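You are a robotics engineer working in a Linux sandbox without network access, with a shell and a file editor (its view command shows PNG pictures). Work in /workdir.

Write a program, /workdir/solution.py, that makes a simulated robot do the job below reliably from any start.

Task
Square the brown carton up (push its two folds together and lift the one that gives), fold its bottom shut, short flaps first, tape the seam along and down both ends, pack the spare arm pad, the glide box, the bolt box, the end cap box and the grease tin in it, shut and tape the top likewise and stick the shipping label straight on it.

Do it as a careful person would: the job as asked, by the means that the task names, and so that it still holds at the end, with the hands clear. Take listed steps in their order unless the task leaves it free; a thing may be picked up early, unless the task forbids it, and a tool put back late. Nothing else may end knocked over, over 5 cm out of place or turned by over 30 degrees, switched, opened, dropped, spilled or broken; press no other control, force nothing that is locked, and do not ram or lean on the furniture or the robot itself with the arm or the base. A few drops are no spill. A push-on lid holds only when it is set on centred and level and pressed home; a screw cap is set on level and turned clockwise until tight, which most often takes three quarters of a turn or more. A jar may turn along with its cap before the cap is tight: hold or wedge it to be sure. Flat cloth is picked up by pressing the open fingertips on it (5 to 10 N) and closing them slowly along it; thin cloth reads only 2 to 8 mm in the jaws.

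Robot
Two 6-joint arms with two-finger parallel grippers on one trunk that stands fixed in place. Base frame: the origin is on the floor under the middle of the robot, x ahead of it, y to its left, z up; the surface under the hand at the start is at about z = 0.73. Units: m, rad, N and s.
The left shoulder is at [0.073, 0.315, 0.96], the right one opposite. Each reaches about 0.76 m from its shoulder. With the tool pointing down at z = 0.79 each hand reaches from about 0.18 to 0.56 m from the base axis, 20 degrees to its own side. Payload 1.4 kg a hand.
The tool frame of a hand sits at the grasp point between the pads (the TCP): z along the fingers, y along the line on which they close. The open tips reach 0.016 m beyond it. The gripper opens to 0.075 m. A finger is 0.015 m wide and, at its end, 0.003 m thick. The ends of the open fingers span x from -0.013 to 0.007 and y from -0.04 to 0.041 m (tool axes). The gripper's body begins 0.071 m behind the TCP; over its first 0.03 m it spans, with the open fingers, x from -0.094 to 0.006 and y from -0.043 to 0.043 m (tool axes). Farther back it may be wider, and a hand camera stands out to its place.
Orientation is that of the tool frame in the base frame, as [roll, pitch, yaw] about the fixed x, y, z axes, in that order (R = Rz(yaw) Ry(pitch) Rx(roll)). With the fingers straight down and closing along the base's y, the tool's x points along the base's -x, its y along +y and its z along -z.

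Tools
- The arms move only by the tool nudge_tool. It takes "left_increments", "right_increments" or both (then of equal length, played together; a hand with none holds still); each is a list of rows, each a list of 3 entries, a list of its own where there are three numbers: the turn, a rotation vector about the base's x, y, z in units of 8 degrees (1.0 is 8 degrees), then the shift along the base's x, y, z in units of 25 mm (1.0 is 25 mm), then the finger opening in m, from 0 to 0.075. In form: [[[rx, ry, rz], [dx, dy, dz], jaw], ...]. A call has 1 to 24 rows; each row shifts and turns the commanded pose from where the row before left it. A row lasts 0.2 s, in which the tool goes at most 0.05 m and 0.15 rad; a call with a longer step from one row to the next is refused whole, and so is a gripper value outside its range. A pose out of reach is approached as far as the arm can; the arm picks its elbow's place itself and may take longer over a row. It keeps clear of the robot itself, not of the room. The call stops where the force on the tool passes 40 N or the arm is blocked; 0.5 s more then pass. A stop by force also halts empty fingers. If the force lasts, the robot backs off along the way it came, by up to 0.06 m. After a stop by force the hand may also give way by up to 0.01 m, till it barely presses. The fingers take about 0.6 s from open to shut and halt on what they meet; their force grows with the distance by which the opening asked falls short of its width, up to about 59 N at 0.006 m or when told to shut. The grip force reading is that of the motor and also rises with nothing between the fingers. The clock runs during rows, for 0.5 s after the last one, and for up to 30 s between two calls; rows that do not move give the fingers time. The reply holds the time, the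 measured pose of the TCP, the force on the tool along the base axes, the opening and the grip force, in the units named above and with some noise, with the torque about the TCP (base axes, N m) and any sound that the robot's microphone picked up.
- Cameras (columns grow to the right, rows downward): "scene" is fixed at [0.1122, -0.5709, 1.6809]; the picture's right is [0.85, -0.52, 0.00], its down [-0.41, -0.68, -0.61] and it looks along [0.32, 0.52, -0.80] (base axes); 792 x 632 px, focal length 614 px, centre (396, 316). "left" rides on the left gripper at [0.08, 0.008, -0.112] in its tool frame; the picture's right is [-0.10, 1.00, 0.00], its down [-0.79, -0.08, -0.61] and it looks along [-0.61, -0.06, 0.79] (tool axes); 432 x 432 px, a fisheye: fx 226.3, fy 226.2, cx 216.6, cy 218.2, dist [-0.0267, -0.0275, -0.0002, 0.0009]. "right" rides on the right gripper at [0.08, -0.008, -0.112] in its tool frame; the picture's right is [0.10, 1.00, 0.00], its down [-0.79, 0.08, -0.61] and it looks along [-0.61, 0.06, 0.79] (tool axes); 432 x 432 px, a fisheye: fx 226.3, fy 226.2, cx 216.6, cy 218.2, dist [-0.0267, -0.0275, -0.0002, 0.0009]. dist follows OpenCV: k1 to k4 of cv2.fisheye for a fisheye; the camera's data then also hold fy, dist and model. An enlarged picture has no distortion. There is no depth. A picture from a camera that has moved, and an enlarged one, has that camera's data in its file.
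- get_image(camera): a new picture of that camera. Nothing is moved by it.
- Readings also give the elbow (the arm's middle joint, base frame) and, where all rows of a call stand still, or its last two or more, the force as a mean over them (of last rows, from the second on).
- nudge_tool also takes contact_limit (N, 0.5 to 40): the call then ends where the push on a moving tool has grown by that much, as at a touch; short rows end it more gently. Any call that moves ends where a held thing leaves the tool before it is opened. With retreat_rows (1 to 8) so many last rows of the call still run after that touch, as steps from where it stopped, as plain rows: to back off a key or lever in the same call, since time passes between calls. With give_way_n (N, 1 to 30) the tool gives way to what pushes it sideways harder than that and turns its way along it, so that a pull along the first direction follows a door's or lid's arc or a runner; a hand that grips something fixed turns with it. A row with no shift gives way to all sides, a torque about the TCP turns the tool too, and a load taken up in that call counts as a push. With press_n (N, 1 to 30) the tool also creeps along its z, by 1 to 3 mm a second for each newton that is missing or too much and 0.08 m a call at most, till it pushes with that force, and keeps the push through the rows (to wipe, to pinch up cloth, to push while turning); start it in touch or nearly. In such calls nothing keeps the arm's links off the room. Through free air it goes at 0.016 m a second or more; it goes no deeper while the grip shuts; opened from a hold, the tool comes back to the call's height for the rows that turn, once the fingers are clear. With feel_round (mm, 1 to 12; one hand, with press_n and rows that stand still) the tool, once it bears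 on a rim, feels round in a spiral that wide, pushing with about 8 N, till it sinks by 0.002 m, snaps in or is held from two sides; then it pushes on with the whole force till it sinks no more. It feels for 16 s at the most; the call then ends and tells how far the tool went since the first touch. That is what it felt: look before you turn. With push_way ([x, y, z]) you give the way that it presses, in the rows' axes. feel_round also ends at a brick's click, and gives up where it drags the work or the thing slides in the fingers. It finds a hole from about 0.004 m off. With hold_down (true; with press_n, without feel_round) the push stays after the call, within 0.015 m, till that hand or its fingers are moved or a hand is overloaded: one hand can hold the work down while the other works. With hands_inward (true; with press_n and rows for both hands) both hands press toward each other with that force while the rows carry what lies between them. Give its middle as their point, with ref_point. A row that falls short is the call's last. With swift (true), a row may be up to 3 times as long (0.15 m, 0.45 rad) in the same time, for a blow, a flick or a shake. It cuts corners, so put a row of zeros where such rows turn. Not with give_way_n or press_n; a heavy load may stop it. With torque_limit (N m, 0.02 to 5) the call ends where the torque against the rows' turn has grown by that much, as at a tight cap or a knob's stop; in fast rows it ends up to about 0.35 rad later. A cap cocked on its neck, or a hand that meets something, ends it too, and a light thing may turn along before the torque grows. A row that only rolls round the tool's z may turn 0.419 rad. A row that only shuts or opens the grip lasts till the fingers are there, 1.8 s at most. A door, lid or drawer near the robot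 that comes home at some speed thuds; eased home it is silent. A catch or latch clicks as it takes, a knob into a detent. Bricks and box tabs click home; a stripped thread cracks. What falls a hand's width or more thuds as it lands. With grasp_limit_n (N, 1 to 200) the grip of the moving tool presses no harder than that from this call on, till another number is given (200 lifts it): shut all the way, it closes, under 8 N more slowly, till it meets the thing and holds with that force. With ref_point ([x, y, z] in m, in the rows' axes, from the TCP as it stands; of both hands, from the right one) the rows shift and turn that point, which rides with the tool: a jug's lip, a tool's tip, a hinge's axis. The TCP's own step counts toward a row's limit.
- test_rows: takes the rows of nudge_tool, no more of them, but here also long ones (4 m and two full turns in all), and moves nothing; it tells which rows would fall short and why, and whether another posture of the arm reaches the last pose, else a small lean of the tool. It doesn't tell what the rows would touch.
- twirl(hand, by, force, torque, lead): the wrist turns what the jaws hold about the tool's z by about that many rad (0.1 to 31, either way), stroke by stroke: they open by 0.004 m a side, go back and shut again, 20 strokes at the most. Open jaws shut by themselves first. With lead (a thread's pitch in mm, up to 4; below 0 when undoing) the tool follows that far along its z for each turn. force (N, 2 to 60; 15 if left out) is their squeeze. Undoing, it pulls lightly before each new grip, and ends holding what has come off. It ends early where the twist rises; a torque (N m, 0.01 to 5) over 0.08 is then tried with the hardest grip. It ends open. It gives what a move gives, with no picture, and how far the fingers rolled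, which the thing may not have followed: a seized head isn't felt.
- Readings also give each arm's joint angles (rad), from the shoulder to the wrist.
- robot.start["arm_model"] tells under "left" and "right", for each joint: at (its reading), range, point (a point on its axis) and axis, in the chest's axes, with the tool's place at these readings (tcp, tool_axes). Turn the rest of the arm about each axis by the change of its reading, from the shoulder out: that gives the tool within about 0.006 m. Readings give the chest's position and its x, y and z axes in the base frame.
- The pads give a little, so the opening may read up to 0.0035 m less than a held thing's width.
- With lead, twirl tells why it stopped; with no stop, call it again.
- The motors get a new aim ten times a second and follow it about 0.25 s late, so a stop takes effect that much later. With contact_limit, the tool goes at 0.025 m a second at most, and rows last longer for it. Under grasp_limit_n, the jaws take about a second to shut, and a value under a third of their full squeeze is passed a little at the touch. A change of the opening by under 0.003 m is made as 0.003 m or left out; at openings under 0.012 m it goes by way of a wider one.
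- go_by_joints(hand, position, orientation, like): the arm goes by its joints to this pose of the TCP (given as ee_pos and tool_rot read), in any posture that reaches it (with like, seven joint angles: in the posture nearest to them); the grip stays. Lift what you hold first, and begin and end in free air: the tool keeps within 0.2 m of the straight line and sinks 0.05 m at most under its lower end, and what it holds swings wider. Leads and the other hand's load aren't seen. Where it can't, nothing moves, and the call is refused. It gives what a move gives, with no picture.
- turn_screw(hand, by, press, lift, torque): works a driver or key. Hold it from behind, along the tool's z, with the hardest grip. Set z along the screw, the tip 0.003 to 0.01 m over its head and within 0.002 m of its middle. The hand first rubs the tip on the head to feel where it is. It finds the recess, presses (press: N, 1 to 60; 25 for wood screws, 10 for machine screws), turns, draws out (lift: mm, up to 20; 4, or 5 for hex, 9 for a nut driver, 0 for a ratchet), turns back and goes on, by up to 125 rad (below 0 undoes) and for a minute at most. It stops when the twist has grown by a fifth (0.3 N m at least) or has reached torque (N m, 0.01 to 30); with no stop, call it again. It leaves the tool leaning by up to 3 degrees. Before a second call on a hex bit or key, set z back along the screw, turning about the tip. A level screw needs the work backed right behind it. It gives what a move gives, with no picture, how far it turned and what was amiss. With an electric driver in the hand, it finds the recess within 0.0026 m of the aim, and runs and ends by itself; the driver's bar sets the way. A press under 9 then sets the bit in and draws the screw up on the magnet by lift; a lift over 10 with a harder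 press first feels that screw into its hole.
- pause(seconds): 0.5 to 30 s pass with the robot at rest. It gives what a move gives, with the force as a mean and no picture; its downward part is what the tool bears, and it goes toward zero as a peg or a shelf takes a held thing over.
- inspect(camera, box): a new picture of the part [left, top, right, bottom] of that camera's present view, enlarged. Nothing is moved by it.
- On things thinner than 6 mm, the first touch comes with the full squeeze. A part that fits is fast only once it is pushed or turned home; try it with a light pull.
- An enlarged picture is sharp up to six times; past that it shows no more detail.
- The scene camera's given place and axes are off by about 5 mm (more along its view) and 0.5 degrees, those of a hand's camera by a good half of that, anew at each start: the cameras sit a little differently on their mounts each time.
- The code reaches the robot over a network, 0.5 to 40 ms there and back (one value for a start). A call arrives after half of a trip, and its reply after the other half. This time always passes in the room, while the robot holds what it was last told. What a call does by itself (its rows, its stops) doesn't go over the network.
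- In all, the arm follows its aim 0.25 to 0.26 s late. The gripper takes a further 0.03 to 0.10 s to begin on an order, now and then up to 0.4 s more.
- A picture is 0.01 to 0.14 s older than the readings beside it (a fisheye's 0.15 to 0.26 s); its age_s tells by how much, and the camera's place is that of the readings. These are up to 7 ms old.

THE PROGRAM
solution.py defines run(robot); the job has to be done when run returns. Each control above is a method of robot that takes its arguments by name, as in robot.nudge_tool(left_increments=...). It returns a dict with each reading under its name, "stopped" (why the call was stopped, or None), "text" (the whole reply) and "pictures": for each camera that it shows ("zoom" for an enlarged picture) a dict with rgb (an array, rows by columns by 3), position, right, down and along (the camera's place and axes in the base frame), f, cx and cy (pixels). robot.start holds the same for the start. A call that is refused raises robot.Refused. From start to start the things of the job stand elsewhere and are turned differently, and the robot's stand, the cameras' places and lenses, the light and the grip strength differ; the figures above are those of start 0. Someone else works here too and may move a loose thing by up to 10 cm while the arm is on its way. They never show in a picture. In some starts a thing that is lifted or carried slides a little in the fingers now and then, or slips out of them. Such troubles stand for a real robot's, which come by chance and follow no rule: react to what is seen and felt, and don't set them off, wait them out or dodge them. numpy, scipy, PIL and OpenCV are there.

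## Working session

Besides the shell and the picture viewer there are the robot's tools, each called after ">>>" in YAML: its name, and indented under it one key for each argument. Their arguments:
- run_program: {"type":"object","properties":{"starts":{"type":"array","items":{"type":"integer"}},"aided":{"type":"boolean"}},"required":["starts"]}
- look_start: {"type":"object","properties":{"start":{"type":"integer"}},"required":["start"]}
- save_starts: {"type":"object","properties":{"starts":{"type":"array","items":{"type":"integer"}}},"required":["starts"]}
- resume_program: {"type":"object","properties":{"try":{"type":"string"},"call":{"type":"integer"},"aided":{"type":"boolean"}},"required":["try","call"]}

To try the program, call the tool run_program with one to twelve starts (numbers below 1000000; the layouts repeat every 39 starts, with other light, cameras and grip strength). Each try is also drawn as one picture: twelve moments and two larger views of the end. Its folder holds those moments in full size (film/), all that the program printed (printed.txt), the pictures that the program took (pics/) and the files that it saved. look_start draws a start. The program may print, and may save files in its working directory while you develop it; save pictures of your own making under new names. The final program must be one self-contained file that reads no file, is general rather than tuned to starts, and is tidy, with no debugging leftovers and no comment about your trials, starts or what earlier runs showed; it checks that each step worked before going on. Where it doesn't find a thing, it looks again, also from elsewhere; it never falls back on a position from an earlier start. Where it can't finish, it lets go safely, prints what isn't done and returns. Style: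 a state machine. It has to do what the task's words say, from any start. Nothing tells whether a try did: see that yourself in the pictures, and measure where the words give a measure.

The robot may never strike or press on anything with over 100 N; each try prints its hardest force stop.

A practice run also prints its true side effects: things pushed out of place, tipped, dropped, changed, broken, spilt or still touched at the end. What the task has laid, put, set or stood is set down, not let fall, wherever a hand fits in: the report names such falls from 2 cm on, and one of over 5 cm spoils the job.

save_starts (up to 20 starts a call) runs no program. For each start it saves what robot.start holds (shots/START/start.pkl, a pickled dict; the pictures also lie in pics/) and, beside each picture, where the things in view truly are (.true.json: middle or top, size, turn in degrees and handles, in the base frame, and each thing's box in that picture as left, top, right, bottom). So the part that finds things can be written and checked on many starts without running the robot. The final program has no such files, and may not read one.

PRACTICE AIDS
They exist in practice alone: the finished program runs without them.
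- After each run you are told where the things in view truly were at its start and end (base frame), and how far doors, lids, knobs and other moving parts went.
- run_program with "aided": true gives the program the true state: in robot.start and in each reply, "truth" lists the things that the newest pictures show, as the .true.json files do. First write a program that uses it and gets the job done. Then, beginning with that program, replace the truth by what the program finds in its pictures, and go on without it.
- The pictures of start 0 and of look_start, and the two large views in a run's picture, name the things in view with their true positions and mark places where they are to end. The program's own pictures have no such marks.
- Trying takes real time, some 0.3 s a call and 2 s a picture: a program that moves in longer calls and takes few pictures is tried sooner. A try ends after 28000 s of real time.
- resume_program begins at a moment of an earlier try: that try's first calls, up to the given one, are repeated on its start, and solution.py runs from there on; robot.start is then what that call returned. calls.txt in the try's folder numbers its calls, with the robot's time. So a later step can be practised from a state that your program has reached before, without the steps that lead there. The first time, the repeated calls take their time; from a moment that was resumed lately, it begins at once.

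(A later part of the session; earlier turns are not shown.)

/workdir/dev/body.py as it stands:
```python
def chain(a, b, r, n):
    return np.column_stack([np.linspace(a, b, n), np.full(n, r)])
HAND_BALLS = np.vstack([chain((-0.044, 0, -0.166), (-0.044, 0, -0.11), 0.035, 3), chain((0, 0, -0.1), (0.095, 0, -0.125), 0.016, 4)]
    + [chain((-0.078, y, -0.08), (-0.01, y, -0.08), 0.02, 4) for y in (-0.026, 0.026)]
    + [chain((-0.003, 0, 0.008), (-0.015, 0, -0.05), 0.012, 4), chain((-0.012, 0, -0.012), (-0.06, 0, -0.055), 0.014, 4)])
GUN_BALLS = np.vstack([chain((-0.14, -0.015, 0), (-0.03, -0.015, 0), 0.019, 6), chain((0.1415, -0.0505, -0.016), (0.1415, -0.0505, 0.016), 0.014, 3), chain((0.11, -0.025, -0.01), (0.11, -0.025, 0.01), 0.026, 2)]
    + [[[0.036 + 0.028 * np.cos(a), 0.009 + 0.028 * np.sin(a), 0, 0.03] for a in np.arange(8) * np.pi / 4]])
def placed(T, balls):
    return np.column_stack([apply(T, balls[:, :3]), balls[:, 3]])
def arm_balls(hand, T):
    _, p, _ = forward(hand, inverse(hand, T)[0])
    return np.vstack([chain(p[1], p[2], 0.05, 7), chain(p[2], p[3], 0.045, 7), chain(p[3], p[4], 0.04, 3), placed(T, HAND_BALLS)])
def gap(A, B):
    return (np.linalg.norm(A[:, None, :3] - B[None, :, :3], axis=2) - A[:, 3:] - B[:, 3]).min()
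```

```bash
cd /workdir; cat /tmp/x.py; cat dev/p; tail -30 runs/072_start19/calls.txt | cut -c1-200; dev/p 072_start19 500 3 231 235 237 240 242 244
```

```text
def run(robot):
    job,state=spy(Job(robot),''); A=job.arms; play=A.play
    def p(paths,*a,**k):
        play(paths,*a,**k)
        for h in paths: log(h,'rows',len(paths[h]),'dp',fmt((A.pose(h)-A[h].goal)[:3,3]*1000),'dq',fmt((A.read(h)-A[h].angles(A[h].goal)[0])*1000),'told',fmt((inverse(h,A[h].told)[0]-A.read(h))*1000),'q',fmt(A.read(h)/DEG),'lead',fmt(A[h].lead),'F',fmt(A.force(h)), A.reply[h+'_contact_force'])
        if 'right' in paths: job.eyes.overlook(A.tip('right'),0.25)
    A.play=p
    job.park('left'); job.take('right','gun',[TAPING_GRIP]); log(A['right'].friction*1000, A['right'].stray*1000)
#!/usr/bin/env python3
# p RUNGLOB size cols n1 n2 fK ...: sheet of pictures by file number (fK: film frame K)
exec(open('/workdir/dev/lab.py').read())
run=glob.glob('/workdir/runs/'+sys.argv[1]+'*')[0]; s=int(sys.argv[2]); ims=[]
for n in sys.argv[4:]:
    f=glob.glob(run+('/film/%02d_*.png'%int(n[1:]) if n[0]=='f' else '/pics/%03d_*.png'%int(n)))[0]; i=cv2.imread(f); i=cv2.resize(i,None,fx=s/max(i.shape),fy=s/max(i.shape),interpolation=cv2.INTER_AREA); cv2.putText(i,n,(3,14),0,.5,(0,255,255)); ims.append(i)
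sheet(ims,int(sys.argv[3]))
183 264.0 s inspect
184 265.1 s nudge_tool
185 266.6 s nudge_tool
186 266.7 s inspect
187 268.4 s nudge_tool
188 269.9 s nudge_tool
189 269.9 s inspect
190 285.5 s pause
191 287.4 s nudge_tool
192 287.4 s inspect
193 287.4 s get_image
194 287.5 s get_image
195 290.2 s nudge_tool
196 295.4 s nudge_tool
197 295.4 s inspect
198 295.4 s inspect
199 295.5 s get_image
200 297.9 s nudge_tool
201 297.9 s inspect
202 299.1 s nudge_tool
203 299.1 s inspect
204 300.2 s nudge_tool
205 300.2 s inspect
206 301.8 s nudge_tool
207 301.8 s inspect
208 302.9 s nudge_tool
209 302.9 s inspect
210 304.1 s nudge_tool
211 304.1 s inspect
212 305.1 s nudge_tool
```

View /workdir/view/m.png

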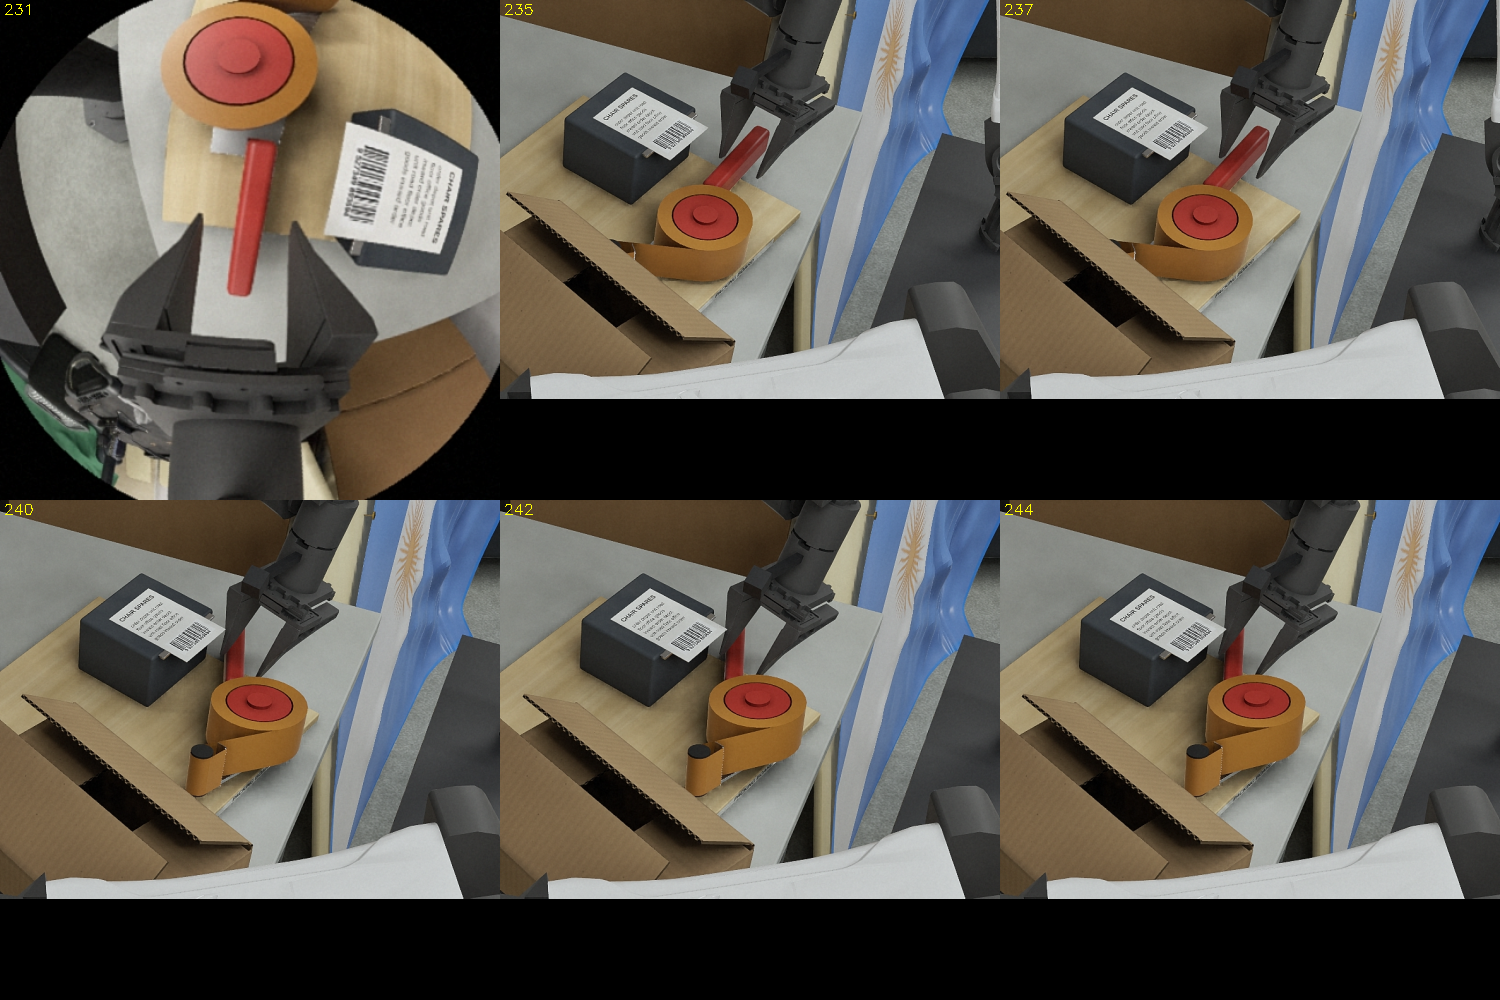

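```bash
cd /workdir; cat src/body.py src/eyes.py
```

```text
# ---------------------------------------------------------------- the robot's own shape

# Cuts through a finger: height along the tool's z, its far edge along x, its thickness.
FINGER = np.array([[0.016, -0.008, 0.003], [0.0, -0.014, 0.008], [-0.02, -0.034, 0.014], [-0.04, -0.056, 0.022],
                   [-0.055, -0.09, 0.028], [-0.07, -0.094, 0.028]])
FINGER_EDGE = 0.006
UPPER_BALLS, ARM_BALLS = 6, 16


def chain(a, b, radius, count):
    """Balls (x, y, z, radius) in a row."""
    return np.column_stack([np.linspace(a, b, count), np.full(count, radius)])


def cover(part):
    """Balls that cover a longish part."""
    reach = (part.half[0] - 0.6 * part.half[1]) * X
    return moved(part.pose, chain(-reach, reach, 1.1 * part.half[1], 2 + int(part.half[0] / part.half[1])))


def moved(pose, balls):
    return np.column_stack([apply(pose, balls[:, :3]), balls[:, 3]])


PALM = np.vstack([chain((-0.044, 0, -0.166), (-0.044, 0, -0.11), 0.035, 3),
                  chain((0, 0, -0.1), (0.07, 0, -0.118), 0.012, 4), [[0.092, 0, -0.124, 0.022]]]
                 + [chain((-0.078, y, -0.08), (-0.01, y, -0.08), 0.02, 4) for y in (-0.026, 0.026)])
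FINGER_BALLS = np.vstack([chain((-0.002, 0, 0.008), (-0.01, 0, -0.05), 0.01, 5),
                          chain((-0.014, 0, -0.014), (-0.06, 0, -0.055), 0.012, 4)])


def ball_gap(some, others):
    return (np.linalg.norm(some[:, None, :3] - others[:, :3], axis=2) - some[:, 3:] - others[:, 3]).min()


def arm_balls(hand, q, jaw):
    """Balls that cover an arm from its shoulder to its fingertips."""
    T, p, _ = forward(hand, q)
    fingers = [FINGER_BALLS + [0, side * (jaw / 2 + 0.002), 0, 0] for side in (-1, 1)]
    return np.vstack([chain(p[1], p[2], 0.05, 6), chain(p[2], p[3], 0.045, 7), chain(p[3], p[4], 0.04, 3),
                      moved(T, np.vstack([PALM] + fingers))])


def hand_hulls(jaw, margin):
    """Convex pieces of a hand in the tool's frame, grown by a margin."""
    def cut(z, xs, ys):
        return [(x, y, z) for x in xs for y in ys]

    hulls = [cut(-0.056, (-0.09, 0.008), (-0.052, 0, 0.052)) + cut(-0.1, (-0.09, 0.008), (-0.052, 0, 0.052)),
             cut(-0.09, (-0.07, -0.015), (-0.033, 0.033)) + cut(-0.17, (-0.07, -0.015), (-0.033, 0.033))]
    for side in (-1, 1):
        cuts = [cut(z + margin, (far - margin, FINGER_EDGE + margin),
                    side * (jaw / 2 + vec(-margin, thick + margin))) for z, far, thick in FINGER]
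        hulls += [a + b for a, b in zip(cuts, cuts[1:])]
    return [np.array(hull) for hull in hulls]


# ---------------------------------------------------------------- knowing where things are

ITEMS = ('spare arm pad', 'glide box', 'bolt box', 'grease tin', 'end cap box')
CAMERAS = ('scene',) + HANDS
STRAY_SIGMA = vec(0.007, 0.005, 0.004, 0.05, 0.02, 0.04, 0.003, 0.004, 0.002)
MOUNT_SIGMA = {'scene': vec(0.005, 0.005, 0.008, 0.009, 0.009, 0.009)}
MOUNT_SIGMA['left'] = MOUNT_SIGMA['right'] = vec(0.002, 0.002, 0.003, 0.005, 0.005, 0.005)
SHAKE_SIGMA = vec(0.0007, 0.0007, 0.0007, 0.004, 0.004, 0.004)
WRIST_LEVER = 0.21
FLAT = 2 * DEG
SPREADS = (12, 9, 6, 4, 3, 2, 1.5, 1.3)
WELL_MET, BARELY_MET = 0.45, 0.25

Held = namedtuple('Held', 'name pose balls weight')


class Eyes:
    """Keeps the places of the carton and the other things, and brings them up to date from pictures."""

    def __init__(self, robot, arms):
        self.robot, self.arms = robot, arms
        self.mount = {camera: np.zeros(6) for camera in CAMERAS}
        self.fitting = {hand: inv(read_pose(robot.start, hand)) @ View(robot.start['pictures'][hand]).pose for hand in HANDS}
        self.scene = View(robot.start['pictures']['scene'])
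        self.grey, self.things, self.carton = {}, {}, None

    def camera_pose(self, view, stray, mount):
        if view.camera == 'scene':
            return nudged(view.pose_told, mount)
        return nudged(self.arms[view.camera].true_pose(view.angles, stray) @ self.fitting[view.camera], mount)

    def look(self, *cameras):
        return [self.view_of(camera, self.robot.get_image(camera=camera)['pictures'][camera]) for camera in cameras]

    def overlook(self, point, radius):
        """The fixed camera's enlarged picture of what lies round a point."""
        size = vec(*self.scene.free.shape[::-1])
        half = np.minimum(radius * self.scene.focal / np.linalg.norm(point - self.scene.pose[:3, 3]), size / 2 - 1)
        middle = np.clip(self.scene.project(point)[0], half, size - half)
        corners = np.r_[middle - half, middle + half].astype(int).tolist()
        return [self.view_of('scene', self.robot.inspect(camera='scene', box=corners)['pictures']['zoom'])]

    def view_of(self, camera, picture):
        """A picture with its camera's true pose, its colours balanced and the arms masked."""
        view = View(picture)
        view.camera, view.pose_told, stray = camera, view.pose, None
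        if camera in HANDS:
            view.angles, stray = inverse(camera, view.pose @ inv(self.fitting[camera]))[0], self.arms[camera].stray
        view.pose = self.camera_pose(view, stray, self.mount[camera])
        for hand in HANDS:
            angles, jaw = self.arms.read(hand), self.arms.opening(hand)
            balls = self.arms[hand].balls(angles, jaw, False)
            view.hide_balls(balls[:ARM_BALLS - 3] if hand == camera else balls, 0.008)
            for hull in hand_hulls(jaw, 0.0025) if hand == camera else ():
                view.hide(apply(self.arms.pose(hand), hull))
        if camera not in self.grey:
            self.grey[camera] = view.table_grey()
        view.tints -= self.grey[camera]
        return view

    def parts(self, *but):
        """All that is known to be there, the held things too, but for those named."""
        poses = dict(self.things)
        poses.update({arm.held.name: self.arms.pose(arm.hand) @ arm.held.pose for arm in self.arms.arm.values() if arm.held})
        parts = [part for name, pose in poses.items() if name not in but for part in placed(pose, SHAPES[name])]
        return parts + (self.carton.parts() if self.carton and 'carton' not in but else [])

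    @staticmethod
    def hunt(shape, guess, views, reach, swing):
        """The pose near a guess at which a shape lies best over its colours, and its score."""
        sectors, found = int(np.ceil(swing / 0.4)) or 1, []
        for yaw in np.linspace(-swing, swing, 2 * sectors + 1)[1::2]:
            pose = slid(guess, (0, 0, yaw))
            move, score = search(placed(pose, shape), pose[:3, 3], views, reach, swing / sectors)
            found.append((slid(pose, move), score))
        return max(found, key=lambda pair: pair[1])

    def first_look(self, views):
        """Finds the carton and the boards roughly, each in the picture that shows it best."""
        flat = Carton(np.eye(4), LYING, FLAT, np.zeros(4))
        wanted = {'carton': (flat.parts(), level(0.45, 0.08, 0), 0.22, 0.8),
                  'order board': (SHAPES['order board'], level(0.52, 0.36, 0), 0.22, 0.6),
                  'packing board': (SHAPES['packing board'], level(0.52, -0.38, 0), 0.22, 0.6)}
        for name, (shape, guess, reach, swing) in wanted.items():
            found = [(self.hunt(shape, guess, [view], reach, swing), view.camera) for view in views]
            (pose, score), _ = max(found, key=lambda one: one[0][1] * (1.5 if one[1] == 'scene' else 1))
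            if score < 0.15:
                raise Trouble(f"can't see the {name}")
            self.things[name] = pose
        self.carton = flat._replace(place=self.things.pop('carton'))

    def find_small_things(self, views):
        """Finds what lies on the two boards."""
        order, packing = (raised(self.things[name], BOARD) for name in ('order board', 'packing board'))
        wanted = {name: (SHAPES[name], order, 0 if SHAPES[name][0].disc else np.pi / 2) for name in ITEMS}
        wanted['gun'] = (SHAPES['gun'], raised(packing, GUN_HEIGHT), 0.8)
        wanted['feeder'] = (SHAPES['feeder'] + placed(LABEL_ON_FEEDER, SHAPES['label']), packing, 0.8)
        for name, (shape, guess, swing) in wanted.items():
            self.things[name], score = self.hunt(shape, guess, views, 0.18, swing)
            if score < 0.05:
                raise Trouble(f"can't see the {name}")
        self.things['label'] = self.things['feeder'] @ LABEL_ON_FEEDER

    def calibrate(self, views, spreads):
        """Fits the strays of the arms, the mounts of the cameras and the places of all things to the pictures."""
        names, carton = list(self.things), self.carton.parts()

        def unpack(x):
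            strays = dict(zip(HANDS, x[:18].reshape(2, 9) + np.outer(x[[3, 12]], WRIST_LEVER * np.eye(9)[6])))
            return strays, dict(zip(CAMERAS, x[18:36].reshape(3, 6))), x[36:].reshape(-1, 3)

        def build(x):
            strays, mounts, moves = unpack(x)
            parts = placed(slid(self.carton.place, moves[0]) @ inv(self.carton.place), carton)
            for name, move in zip(names, moves[1:]):
                parts += placed(slid(self.things[name], move), SHAPES[name])
            return parts, [self.camera_pose(view, strays.get(view.camera), mounts[view.camera]) for view in views]

        strays = [self.arms[hand].stray - self.arms[hand].stray[3] * WRIST_LEVER * np.eye(9)[6] for hand in HANDS]
        x = np.concatenate(strays + [self.mount[camera] for camera in CAMERAS] + [np.zeros(3 + 3 * len(names))])
        sigma = np.concatenate([STRAY_SIGMA] * 2 + [MOUNT_SIGMA[c] for c in CAMERAS] + [(0.03, 0.03, 0.1)] * (1 + len(names)))
        x, _, met = fit(build, x, sigma, views, spreads=spreads, spacing=0.015, likely=0 * x)
        strays, self.mount, moves = unpack(x)
        self.carton = self.carton._replace(place=slid(self.carton.place, moves[0]))
        self.things = {name: slid(self.things[name], move) for name, move in zip(names, moves[1:])}
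        for hand in HANDS:
            self.arms[hand].set_stray(strays[hand])
        for view in views:
            view.pose = self.camera_pose(view, strays.get(view.camera), self.mount[view.camera])
        return met

    def fit_carton(self, guess, views, opening, flaps):
        """The carton near a guess that agrees best with the pictures; opening and flaps tell how unsure those are."""
        def carton(x):
            return Carton(slid(guess.place, x), guess.stance, guess.opening + x[3], guess.flaps + x[4:])

        sigma = np.r_[0.02, 0.02, 0.1, opening, np.ones(4) * flaps] + 1e-5
        x, _, met = fit(lambda x: (carton(x).parts(), [view.pose for view in views]), np.zeros(8), sigma, views,
                        self.parts('carton'), SPREADS)
        return carton(x), met

    def find_carton(self, views, guesses=None, opening=0.0, flaps=0.02):
        """Brings the carton up to date, looking farther round if it isn't where it was thought to be."""
        guesses = guesses or [self.carton]
        found = [self.fit_carton(guess, views, opening, flaps) for guess in guesses]
        if max(met for _, met in found) < WELL_MET:
            for guess in guesses:
                place, _ = self.hunt(placed(inv(guess.place), guess.parts()), guess.place, views, 0.13, 0.8)
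                found.append(self.fit_carton(guess._replace(place=place), views, opening, flaps))
        carton, met = max(found, key=lambda pair: pair[1])
        note('carton', met=[m for _, m in found], carton=carton, views=views)  # dev
        if met < BARELY_MET:
            raise Trouble("can't make out the carton")
        self.carton = carton
        return carton

    def adjust(self, shape, pose, sigma, views, *but):
        """The pose near a guess at which a shape agrees best with the pictures; sigma goes by the guess's own axes."""
        cameras = [view.pose for view in views]
        x, _, met = fit(lambda x: (placed(nudged(pose, x), shape), cameras), np.zeros(6), np.add(sigma, 1e-5), views,
                        self.parts(*but), SPREADS, 0.006)
        return nudged(pose, x), met

    def find(self, name, views):
        """Brings a thing's place up to date, looking farther round if it isn't where it was thought to be."""
        shape, guess, sigma = SHAPES[name], self.things[name], (0.015, 0.015, 0.002, 0, 0, 0.12)
        found = [self.adjust(shape, guess, sigma, views, name)]
        if found[0][1] < WELL_MET:
            guess, _ = self.hunt(shape, guess, views, 0.13, 0 if name == 'grease tin' else np.pi / 2)
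            found.append(self.adjust(shape, guess, np.add(sigma, [0, 0, 0.006, 0, 0, 0]), views, name))
        pose, met = max(found, key=lambda pair: pair[1])
        note('find', met=[m for _, m in found], thing=(name, pose), views=views)  # dev
        if met < BARELY_MET:
            raise Trouble(f"can't make out the {name}")
        self.things[name] = pose
        return pose

    def find_held(self, hand, views):
        """Brings up to date how a thing sits in the jaws: it may have slid or swivelled between them."""
        arm, tool_pose = self.arms[hand], self.arms.pose(hand)
        held = arm.held
        sigma = (0.006, 0.001, 0.006, 0.01, 0.1, 0.01)
        moved_tool, met = self.adjust(placed(held.pose, SHAPES[held.name]), tool_pose, sigma, views, held.name)
        note('held', met=met, thing=(held.name, moved_tool @ held.pose), views=views, moved=(inv(tool_pose) @ moved_tool)[:3, 3] * 1000, turned=rotvec((inv(tool_pose) @ moved_tool)[:3, :3]) / DEG)  # dev
        if met >= BARELY_MET:
            arm.held = held._replace(pose=inv(tool_pose) @ moved_tool @ held.pose)
```

```bash
cd /workdir; cat src/vision.py; cat dev/lab.py; cat dev/spy.py
```

```text
# ---------------------------------------------------------------- seeing

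# Each colour against the table's grey: log(red / green), log(blue / green), log(green), how far each may stray,
# and how much it counts when it is darker than that.
COLOURS = np.array([[0, 0, 0], [0.18, -0.265, -0.3], [0.11, -0.225, 0.0], [0.41, -0.66, -0.5], [0.9, -0.11, -0.85],
                    [-0.29, 0.3, -0.5], [-0.55, -0.45, -0.5], [0, 0.01, -0.95], [0, 0.02, 0.25]])
STRAY = np.array([[0.07, 0.08, 0.8], [0.06, 0.08, 0.6], [0.05, 0.07, 0.25], [0.14, 0.2, 0.6], [0.28, 0.14, 0.7],
                  [0.15, 0.15, 0.6], [0.25, 0.2, 0.6], [0.07, 0.08, 0.33], [0.05, 0.06, 0.22]])
SHADE = vec(1, 0.7, 0.6, 0.7, 0.7, 0.7, 0.7, 0.15, 0.7)


def cast(parts, origin, rays):
    """Distance, colour and face normal of what each ray meets first; the table lies behind everything."""
    distance = np.where(rays[:, 2] < -0.01, (TABLE - origin[2]) / np.minimum(rays[:, 2], -0.01), 9.0)
    colour, normal = np.full(len(rays), GREY), np.tile(Z, (len(rays), 1))
    for part in parts:
        R = part.pose[:3, :3]
        o, d = (origin - part.pose[:3, 3]) @ R, rays @ R + 1e-12
        near, far = -o / d - part.half / np.abs(d), -o / d + part.half / np.abs(d)
        if part.disc:
            a, b = d[:, 0] ** 2 + d[:, 1] ** 2, d[:, :2] @ o[:2]
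            root = b * b - a * (o[:2] @ o[:2] - part.half[0] ** 2)
            chord = np.where(root > 0, np.sqrt(np.abs(root)), -1.0)
            near[:, :2], far[:, :2] = ((-b - chord) / a)[:, None], ((-b + chord) / a)[:, None]
        t = near.max(1)
        hit = (t < far.min(1)) & (t > 0) & (t < distance)
        distance[hit], colour[hit], normal[hit] = t[hit], part.colour, R.T[near[hit].argmax(1)]
    return distance, colour, normal


def edge_points(part, spacing):
    """Points along a part's edges, and the edges' directions there, in the part's frame."""
    h, points, ways = part.half, [], []
    if part.disc:
        a = np.arange(0, 2 * np.pi, min(0.4, spacing / h[0]))
        for z in (-h[2], h[2]):
            points.append(np.column_stack([h[0] * np.cos(a), h[0] * np.sin(a), 0 * a + z]))
            ways.append(np.column_stack([-np.sin(a), np.cos(a), 0 * a]))
    for i in () if part.disc else np.nonzero(h > 0.004)[0]:
        n = max(2, int(2 * h[i] / spacing))
        for s, t in ((1, 1), (1, -1), (-1, 1), (-1, -1)):
            points.append(np.roll(np.column_stack([(np.arange(n) + 0.5) * 2 / n - 1, [s] * n, [t] * n]), i, 1) * h)
            ways.append(np.tile(np.eye(3)[i], (n, 1)))
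    return np.vstack(points), np.vstack(ways)


class View:
    """One picture: its camera, its colours, and where the robot hides the scene."""

    def __init__(self, picture, pose=None):
        told = frame(np.column_stack([picture[k] for k in ('right', 'down', 'along')]), picture['position'])
        self.pose = told if pose is None else pose
        self.focal = vec(picture['f'], picture.get('fy', picture['f']))
        self.centre = vec(picture['cx'], picture['cy'])
        self.bulge = picture['dist'] if picture.get('model') == 'fisheye' else None
        logs = np.log(cv2.GaussianBlur(picture['rgb'].astype(np.float32), (0, 0), 0.6) + 8)
        self.tints = np.dstack([logs[..., 0] - logs[..., 1], logs[..., 2] - logs[..., 1], logs[..., 1]])
        self.shares = []
        self.free = np.zeros(logs.shape[:2], np.uint8)
        self.free[2:-2, 2:-2] = 1
        if self.bulge is not None:
            v, u = np.indices(self.free.shape)
            self.free[np.hypot(u - self.centre[0], v - self.centre[1]) > 0.98 * self.focal[0]] = 0

    def bent(self, angle):
        k, square = self.bulge, angle * angle
        return 1 + square * (k[0] + square * (k[1] + square * (k[2] + square * k[3])))

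    def project(self, points, pose=None):
        pose = self.pose if pose is None else pose
        p = (np.atleast_2d(points) - pose[:3, 3]) @ pose[:3, :3]
        if self.bulge is None:
            return self.centre + self.focal * p[..., :2] / np.maximum(p[..., 2:], 1e-3)
        r = np.hypot(p[..., :1], p[..., 1:2]) + 1e-12
        angle = np.minimum(np.arctan2(r, p[..., 2:]), 1.4)
        return self.centre + self.focal * p[..., :2] * (angle * self.bent(angle) / r)

    def rays(self, pixels, pose=None):
        pose = self.pose if pose is None else pose
        p = (np.atleast_2d(pixels) - self.centre) / self.focal
        r = np.hypot(p[:, :1], p[:, 1:]) + 1e-12
        angle = np.arctan(r)
        for _ in range(0 if self.bulge is None else 6):
            angle = np.minimum(r / self.bent(angle), 1.4)
        return np.hstack([p / r * np.sin(angle), np.cos(angle)]) @ pose[:3, :3].T

    def hide(self, points):
        """Masks what lies behind a convex piece of the robot."""
        if ((points - self.pose[:3, 3]) @ self.pose[:3, 2]).min() > 0.005:
            hull = cv2.convexHull(np.clip(self.project(points), -5000, 5000).astype(np.int32))
            cv2.fillConvexPoly(self.free, hull, 0)

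    def hide_balls(self, balls, margin):
        ring = np.exp(1j * np.arange(10) * np.pi / 5)[:, None]
        for ball in balls:
            axes = tool(ball[:3], ball[:3] - self.pose[:3, 3], self.pose[:3, 0])
            self.hide(ball[:3] + (ball[3] + margin) * (ring.real * axes[:3, 0] + ring.imag * axes[:3, 1]))

    def sample(self, pixels, layer=None):
        """Colours at pixels given in a table of any shape, and whether the scene shows there."""
        layer = self.tints if layer is None else layer
        count = pixels.size // 2
        at = np.resize(pixels.astype(np.float32), (count // 1024 + 1, 1024, 2))
        values = cv2.remap(layer, at, None, cv2.INTER_LINEAR).reshape(-1, *layer.shape[2:])[:count]
        free = cv2.remap(self.free, at, None, cv2.INTER_NEAREST).ravel()[:count]
        return values.reshape(pixels.shape[:-1] + layer.shape[2:]), free.reshape(pixels.shape[:-1]) > 0

    def table_grey(self):
        """The commonest colour on the table's top."""
        spots = np.stack(np.meshgrid(np.arange(0.27, 0.75, 0.01), np.arange(-0.6, 0.6, 0.01), [TABLE]), -1)
        tints, free = self.sample(self.project(spots.reshape(-1, 3)))
        tints = tints[free & (tints[:, 2] > 4.2)]
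        mode = np.zeros(3)
        for width in (0.15, 0.1, 0.06, 0.04, 0.03, 0.03):
            weight = np.exp(-((tints - mode)[:, :2] ** 2).sum(1) / (2 * width ** 2)) + 1e-12
            mode = weight @ tints / weight.sum()
        return mode.astype(np.float32)

    def share(self, colour):
        """A picture of how clearly each pixel has this colour and no other."""
        if not self.shares:
            like = [likeness(self.tints, c).astype(np.float32) for c in range(len(COLOURS))]
            self.shares = [one * one / (sum(like) + 0.05) for one in like]
        return self.shares[colour]


def likeness(tints, colour):
    """How like a colour (or one colour for each row) these balanced tints are, from 0 to 1."""
    off = (tints - COLOURS[colour]) / STRAY[colour]
    off[..., 2] *= np.where(off[..., 2] < 0, SHADE[colour], 1)
    return np.exp(-(off ** 2).sum(-1) / 2)


def linear(tints):
    """Tints as amounts of light, which mix evenly across an edge; brightness counts less than hue."""
    return np.exp(tints[..., 2:]) * np.concatenate([np.exp(tints[..., :2]) - 1, 0 * tints[..., 2:] + 0.25], -1)


class Outline:
    """The edges of some parts that show from a place, with the colours that belong on their two sides."""

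    def __init__(self, origin, focal, parts, others, spacing):
        found = [edge_points(part, spacing) for part in parts]
        self.owner = np.concatenate([np.full(len(points), i) for i, (points, _) in enumerate(found)])
        self.local, ways = (np.vstack(column) for column in zip(*found))
        self.ways = np.einsum('nij,nj->ni', np.array([part.pose[:3, :3] for part in parts])[self.owner], ways)
        rays = self.points(parts) - origin
        distance = np.linalg.norm(rays, axis=1)
        rays /= distance[:, None]
        self.across = np.cross(rays, self.ways)
        self.across /= np.linalg.norm(self.across, axis=1)[:, None] + 1e-9
        fan = np.vstack([rays + pixels / focal * self.across for pixels in (0, -1.6, 1.6)])
        depth, colour, face = (a.reshape(3, -1, *a.shape[1:]) for a in cast(parts + others, origin, fan))
        self.sides = colour[1:].T
        crease = np.abs((face[1] * face[2]).sum(1)) < 0.9
        leap = np.abs(depth[1] - depth[2]) > 0.12 * distance
        self.keep((depth[0] > distance - 0.0015) & ((colour[1] != colour[2]) | crease | leap))

    def keep(self, chosen):
        for name in ('owner', 'local', 'ways', 'across', 'sides'):
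            setattr(self, name, getattr(self, name)[chosen])

    def points(self, parts):
        poses = np.array([part.pose for part in parts])[self.owner]
        return np.einsum('nij,nj->ni', poses[:, :3, :3], self.local) + poses[:, :3, 3]

    def lay_on(self, view, pose, parts):
        """Keeps what the picture can show, and gives its pixels and their normals."""
        self.keep(view.sample(view.project(self.points(parts), pose))[1])
        points = self.points(parts)
        pixels = view.project(points, pose)
        along = view.project(points + 0.002 * self.ways, pose) - pixels
        return pixels, along[:, ::-1] * [-1, 1] / (np.linalg.norm(along, axis=1)[:, None] + 1e-9)


def match(view, pixels, normals, sides, spread):
    """For each edge point: how far along its normal the picture has such an edge, and how sure that is."""
    reach = int(2.5 * spread) + 1
    steps = np.arange(-reach - 3, reach + 4.0)
    tints, free = view.sample(pixels[:, None] + steps[:, None] * normals[:, None])
    before, after = (tints[:, :-6] + tints[:, 1:-5]) / 2, (tints[:, 6:] + tints[:, 5:-1]) / 2
    fits = likeness(before, sides[:, :1]) * likeness(after, sides[:, 1:])
    contrast = linear(COLOURS[sides[:, 1]]) - linear(COLOURS[sides[:, 0]])
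    size, values = (contrast ** 2).sum(1)[:, None], linear(tints)
    slope = np.where(size > 0, ((values[:, 2:] - values[:, :-2]) @ contrast[:, :, None])[..., 0] / (size + 1e-9),
                     2.5 * np.abs(tints[:, 2:, 2] - tints[:, :-2, 2]))
    low, middle, high = slope[:, 1:-3], slope[:, 2:-2], slope[:, 3:-1]
    peak = (middle >= low) & (middle > high) & free[:, :-6] & free[:, 6:]
    offsets = steps[3:-3] + (high - low) / np.maximum(2 * (2 * middle - low - high), 1e-6) * peak
    score = peak * np.sqrt(fits) * np.clip(middle / 0.25, 0, 1) ** 2 * np.exp(-offsets ** 2 / (2 * spread ** 2))
    best = np.arange(len(score)), score.argmax(1)
    return offsets[best], score[best] / (score.sum(1) + 0.08)


def nudged(pose, x):
    """A pose shifted by x[:3] and turned by x[3:], both along its own axes."""
    return pose @ frame(rot(x[3:]), x[:3])


def fit(build, x, sigma, views, others=(), spreads=(6, 4, 3, 2, 1.5, 1.3), spacing=0.01, likely=None):
    """Moves the numbers x till the parts and cameras that build(x) gives agree with the pictures' edges.

    Returns them, how unsure each still is, and the share of the outline that was met."""
    likely, x, sigma = (np.array(a, float) for a in (x if likely is None else likely, x, sigma))
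    for spread in spreads:
        parts, poses = build(x)
        tried = [build(x + 1e-3 * step) for step in np.diag(sigma)]
        rows = []
        for i, view in enumerate(views):
            outline = Outline(poses[i][:3, 3], view.focal[0], parts, list(others), spacing)
            pixels, normals = outline.lay_on(view, poses[i], parts)
            slopes = [((view.project(outline.points(p), c[i]) - pixels) * normals).sum(1) * 1e3 for p, c in tried]
            rows.append(np.column_stack(slopes + list(match(view, pixels, normals, outline.sides, spread))))
        rows = np.vstack(rows)
        slopes, offset, sure = rows[:, :-2], rows[:, -2], rows[:, -1]
        step = np.zeros(len(x))
        for width in (2 * spread, spread, 0.6 * spread, 0.6 * spread):
            weight = sure / (1 + ((offset - slopes @ step) / width) ** 2) ** 2 / (1 + spread) ** 2
            firmness = (slopes.T * weight) @ slopes + np.eye(len(x))
            step = np.linalg.solve(firmness, slopes.T @ (weight * offset) - (x - likely) / sigma)
        x = x + step * sigma
    met = (sure > 0.4) & (np.abs(offset - slopes @ step) < 1.5)
    return x, sigma * np.sqrt(np.diag(np.linalg.inv(firmness))), met.sum() / (len(met) + 5)


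def colour_scores(parts, centre, views, moves, blur):
    """For each move (x, y, yaw about the centre): how well the moved parts lie over their colours, up to about 0.7."""
    total, count = np.zeros(len(moves)), 1e-9
    cos, sin = np.cos(moves[:, 2:]), np.sin(moves[:, 2:])
    spacing = max(np.linalg.norm(part.half) for part in parts) / 7
    for view in views:
        outline = Outline(view.pose[:3, 3], view.focal[0], parts, [], spacing)
        points = outline.points(parts) - centre
        pixels = blur * view.focal[0] / np.linalg.norm(centre - view.pose[:3, 3])
        for colour in {part.colour for part in parts}:
            inward = (outline.sides == colour) @ [-1, 1]
            chosen = inward != 0
            layer = cv2.GaussianBlur(view.share(colour), (0, 0), 0.6 * pixels)
            seen = []
            for way in (1, -1):
                p = points[chosen] + way * blur * inward[chosen, None] * outline.across[chosen]
                p = np.stack([cos * p[:, 0] - sin * p[:, 1] + moves[:, :1], sin * p[:, 0] + cos * p[:, 1] + moves[:, 1:2],
                              0 * cos + p[:, 2]], -1)
                seen.append(view.sample(view.project(p + centre), layer))
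            total += ((seen[0][0] - seen[1][0]) * (seen[0][1] & seen[1][1])).sum(1)
            count += chosen.sum()
    return total / count


def search(parts, centre, views, reach, swing):
    """The move on the table, within reach and swing, that lays the parts best over their colours, and its score."""
    size = max(np.linalg.norm((part.pose[:3, 3] - centre)[:2]) + np.linalg.norm(part.half[:2]) for part in parts)
    best, spans = np.zeros(3), vec(reach, reach, swing)
    for step in (0.015, 0.005):
        steps = vec(step, step, min(0.3, 1.3 * step / size))
        axes = [np.linspace(-span, span, 2 * int(np.ceil(span / s)) + 1) for span, s in zip(spans, steps)]
        moves = best + np.stack(np.meshgrid(*axes), -1).reshape(-1, 3)
        scores = colour_scores(parts, centre, views, moves, 0.003 + 0.5 * step)
        best, spans = moves[scores.argmax()], np.minimum(steps, spans)
    return best, scores.max()
import sys,os,glob,pickle,json,time
MODULES=('geometry','shapes','body','vision','arms','eyes','poses','job')
for f in MODULES:
    if os.path.exists('/workdir/src/%s.py'%f): exec(compile(open('/workdir/src/%s.py'%f).read(),'/workdir/src/%s.py'%f,'exec'))
exec(open('/workdir/dev/common.py').read())
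def load(f):
    d=pickle.load(open(f,'rb')); d['cam']['rgb']=cv2.imread(f[:-4]+'.png')[:,:,::-1]; return d
def sheet(ims,cols,f='/workdir/view/m.png',scale=1):
    h=max(i.shape[0] for i in ims); w=max(i.shape[1] for i in ims); rows=-(-len(ims)//cols); M=np.zeros((rows*h,cols*w,3),np.uint8)
    for n,i in enumerate(ims): M[n//cols*h:n//cols*h+i.shape[0],n%cols*w:n%cols*w+i.shape[1]]=i
    cv2.imwrite(f,cv2.resize(M,None,fx=scale,fy=scale,interpolation=cv2.INTER_AREA))
def which(d):
    if d['cam'].get('model')!='fisheye': return 'scene'
    return min(HANDS,key=lambda h:np.linalg.norm(vec(*d['cam']['position'])-apply(read_pose(d['last'],h),[0.08,0,-0.112])))
def start_of(n): return pickle.load(open('/workdir/shots/%s/start.pkl'%n,'rb'))
class Fake:
    class Refused(Exception): pass
    def __init__(s,n): s.start=start_of(n)
def note(*a,**k): pass
def peek(*a): return 0
say=note

# ---------------------------------------------------------------- dev only
import pickle, time, base64
np.set_printoptions(precision=1, suppress=True, linewidth=200)
class Spy:
    def __init__(s, robot):
        s.robot, s.start, s.Refused, s.n, s.truth, s.shots = robot, robot.start, robot.Refused, 0, {}, []
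        s.log = open('log.txt', 'w'); s.box = None; s.gauge = np.eye(4); s.marks = {}; s.clock = 0
        s.take(robot.start)
    def take(s, r):
        s.now = r.get('truth') or []
        for t in s.now: s.truth[t['name']] = t
        if s.now: s.box = truth_carton(s.now, s.box)
    def __getattr__(s, name):
        def call(**kw):
            s.n += 1; r = getattr(s.robot, name)(**kw); s.clock = r.get('clock', s.clock)
            if name in ('get_image', 'inspect'): s.take(r)
            odd = {k: v for k, v in r.items() if not (k.startswith(('left_', 'right_', 'chest')) or 'stops so far' in k or 'joints allow' in k or 'times; it' in k or k in ('text', 'clock', 'pictures', 'truth', 'taken', 'arm_model')) and v is not None}
            if odd and not QUIET(odd): log('   !', name, str(odd)[:170])
            return r
        return call
QUIET = lambda odd: False
def log(*a): print(SPY.n, *a, file=SPY.log, flush=True)
def fmt(v):
    if isinstance(v, float): return '%.2f' % v
    if isinstance(v, (list, tuple)): return '[' + ' '.join(map(fmt, v)) + ']'
    if isinstance(v, dict): return '{' + ' '.join(k[:1] + ':' + fmt(x) for k, x in v.items()) + '}'
    return ' '.join(str(v).split())
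def true_text():
    if not SPY.box: return ''
    K, th, fl = SPY.box; K = SPY.gauge @ K
    ends = ['/'.join('%.0f' % fl[w, e] if (w, e) in fl else '?' for w in WALLS) for e in (-1, 1)]
    return 'T[%.3f %.3f %.3f] a[%.2f %.2f %.2f] b%.0f tilt %.0f open %.1f bot %s top %s' % (*K[:3, 3], *K[:3, 0], np.arctan2(-K[0, 1], K[1, 1]) / DEG, np.arcsin(K[2, 1]) / DEG, th / DEG, *ends)
def state_of():
    j = SPY.job; plain = lambda o: {k: v for k, v in o.__dict__.items() if k not in ('robot', 'arms', 'eyes', 'arm', 'scene', 'reply', 'held', 'carton')}
    return dict(job=plain(j), eyes=plain(j.eyes), arms={h: plain(j.arms[h]) for h in HANDS}, held={h: j.arms[h].held and tuple(j.arms[h].held) for h in HANDS},
                carton=j.eyes.carton and tuple(j.eyes.carton), n=SPY.n, gauge=SPY.gauge, box=SPY.box, truth=SPY.truth, reply={k: v for k, v in j.arms.reply.items() if k not in ('pictures', 'text', 'truth')})
def restore(j, st):
    j.__dict__.update(st['job']); j.eyes.__dict__.update(st['eyes']); j.eyes.carton = st['carton'] and Carton(*st['carton'])
    for h in HANDS: j.arms[h].__dict__.update(st['arms'][h]); j.arms[h].held = st['held'][h] and Held(*st['held'][h])
def note(tag, views=None, carton=None, thing=None, **kw):
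    text = ' '.join(k + ' ' + fmt(v) for k, v in kw.items())
    if tag == 'survey' and SPY.box:
        E = SPY.job.eyes; SPY.gauge = E.carton.middle() @ inv(SPY.box[0]); SPY.gauge = slid(np.eye(4), (*SPY.gauge[:2, 3], heading(SPY.gauge)))
        text += ' gauge ' + off(E.carton.middle(), SPY.box[0]); P = _true_poses(SPY.truth.values())
        text += ''.join(' | %s %.0f %.0f %.0f' % (n[:5], *((E.things[n] - SPY.gauge @ P[n])[:2, 3] * 1000), 0 if 'tin' in n else ((heading(E.things[n]) - heading(SPY.gauge @ P[n])) / DEG + 90) % 180 - 90) for n in P)
    if carton:
        M = carton.middle(); text += ' at %.3f %.3f %.0f open %.0f flaps %s' % (*carton.place[:2, 3], heading(carton.place) / DEG, carton.opening / DEG, '/'.join('%.0f' % a for a in carton.flaps / DEG))
        if SPY.box:
            K = SPY.gauge @ SPY.box[0]; text += ' err %s %.1f ' % (fmt((M - K)[:3, 3] * 1000), ((np.arctan2(M[1, 1], M[0, 1]) - np.arctan2(K[1, 1], K[0, 1])) / DEG + 90) % 180 - 90) + true_text()[true_text().index('tilt'):]
    if thing:
        name, pose = thing; P = _true_poses(SPY.truth.values()); text += ' ' + name + ' at %.3f %.3f %.3f %.0f' % (*pose[:3, 3], heading(pose) / DEG) + (' err ' + fmt(off(pose, SPY.gauge @ P[name])) if name in P else '')
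    log(tag, text)
    if views:
        pickle.dump(dict(state=state_of(), found=carton and tuple(carton), thing=thing, views=[(v.camera, v.call, v.meta, v.reply) for v in views]), open('n%04d_%s.pkl' % (SPY.n, tag.replace(' ', '_')), 'wb'))
def say(tag, *hands):
    A = SPY.job.arms
    for h in hands or HANDS:
        T, C = A.pose(h), A[h].goal
        log('  ', tag, h[0], 'dp', fmt(((T - C)[:3, 3] * 1000).round().astype(int)), 'F', fmt(A.force(h)), 'jaw %.1f' % (1000 * A.opening(h)))
def peek(tag, radius=0.27):
    E = SPY.job.eyes
    if not SPY.box: log('  ', tag); return 0
    E.overlook(SPY.box[0][:3, 3], radius); log('  ', tag, true_text(), 'F', *[fmt(SPY.job.arms.force(h).round().astype(int)) for h in HANDS]); return SPY.box[1] / DEG
def mark(state):
    SPY.marks[state] = pickle.loads(pickle.dumps(dict(state_of(), state=state))); pickle.dump(SPY.marks, open('marks.pkl', 'wb')); log('== %s t=%.0f' % (state, SPY.clock))
    return None if state == STOP else state
_view_of = Eyes.view_of
def view_of(self, camera, picture):
    v = _view_of(self, camera, picture); v.call = SPY.n; v.meta = {k: x for k, x in picture.items() if k != 'rgb'}
    v.reply = {k: x for k, x in self.arms.reply.items() if k.startswith(('left_', 'right_'))}; return v
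Eyes.view_of = view_of
def spy(job, state):
    global SPY
    SPY = Spy(job.arms.robot); SPY.job = job; job.arms.robot = job.eyes.robot = SPY
    if STATE:
        restore(job, STATE); SPY.n, SPY.gauge, SPY.box, state = STATE['n'], STATE['gauge'], STATE['box'], STATE['state']; SPY.truth = dict(STATE['truth'], **SPY.truth)
    return job, state
_eyes_init = Eyes.__init__
def eyes_init(self, robot, arms):
    if STATE: robot.start['pictures'] = {c: dict(m, rgb=np.zeros(m['shape'], np.uint8)) for c, m in METAS.items()}
    _eyes_init(self, robot, arms)
Eyes.__init__ = eyes_init
```

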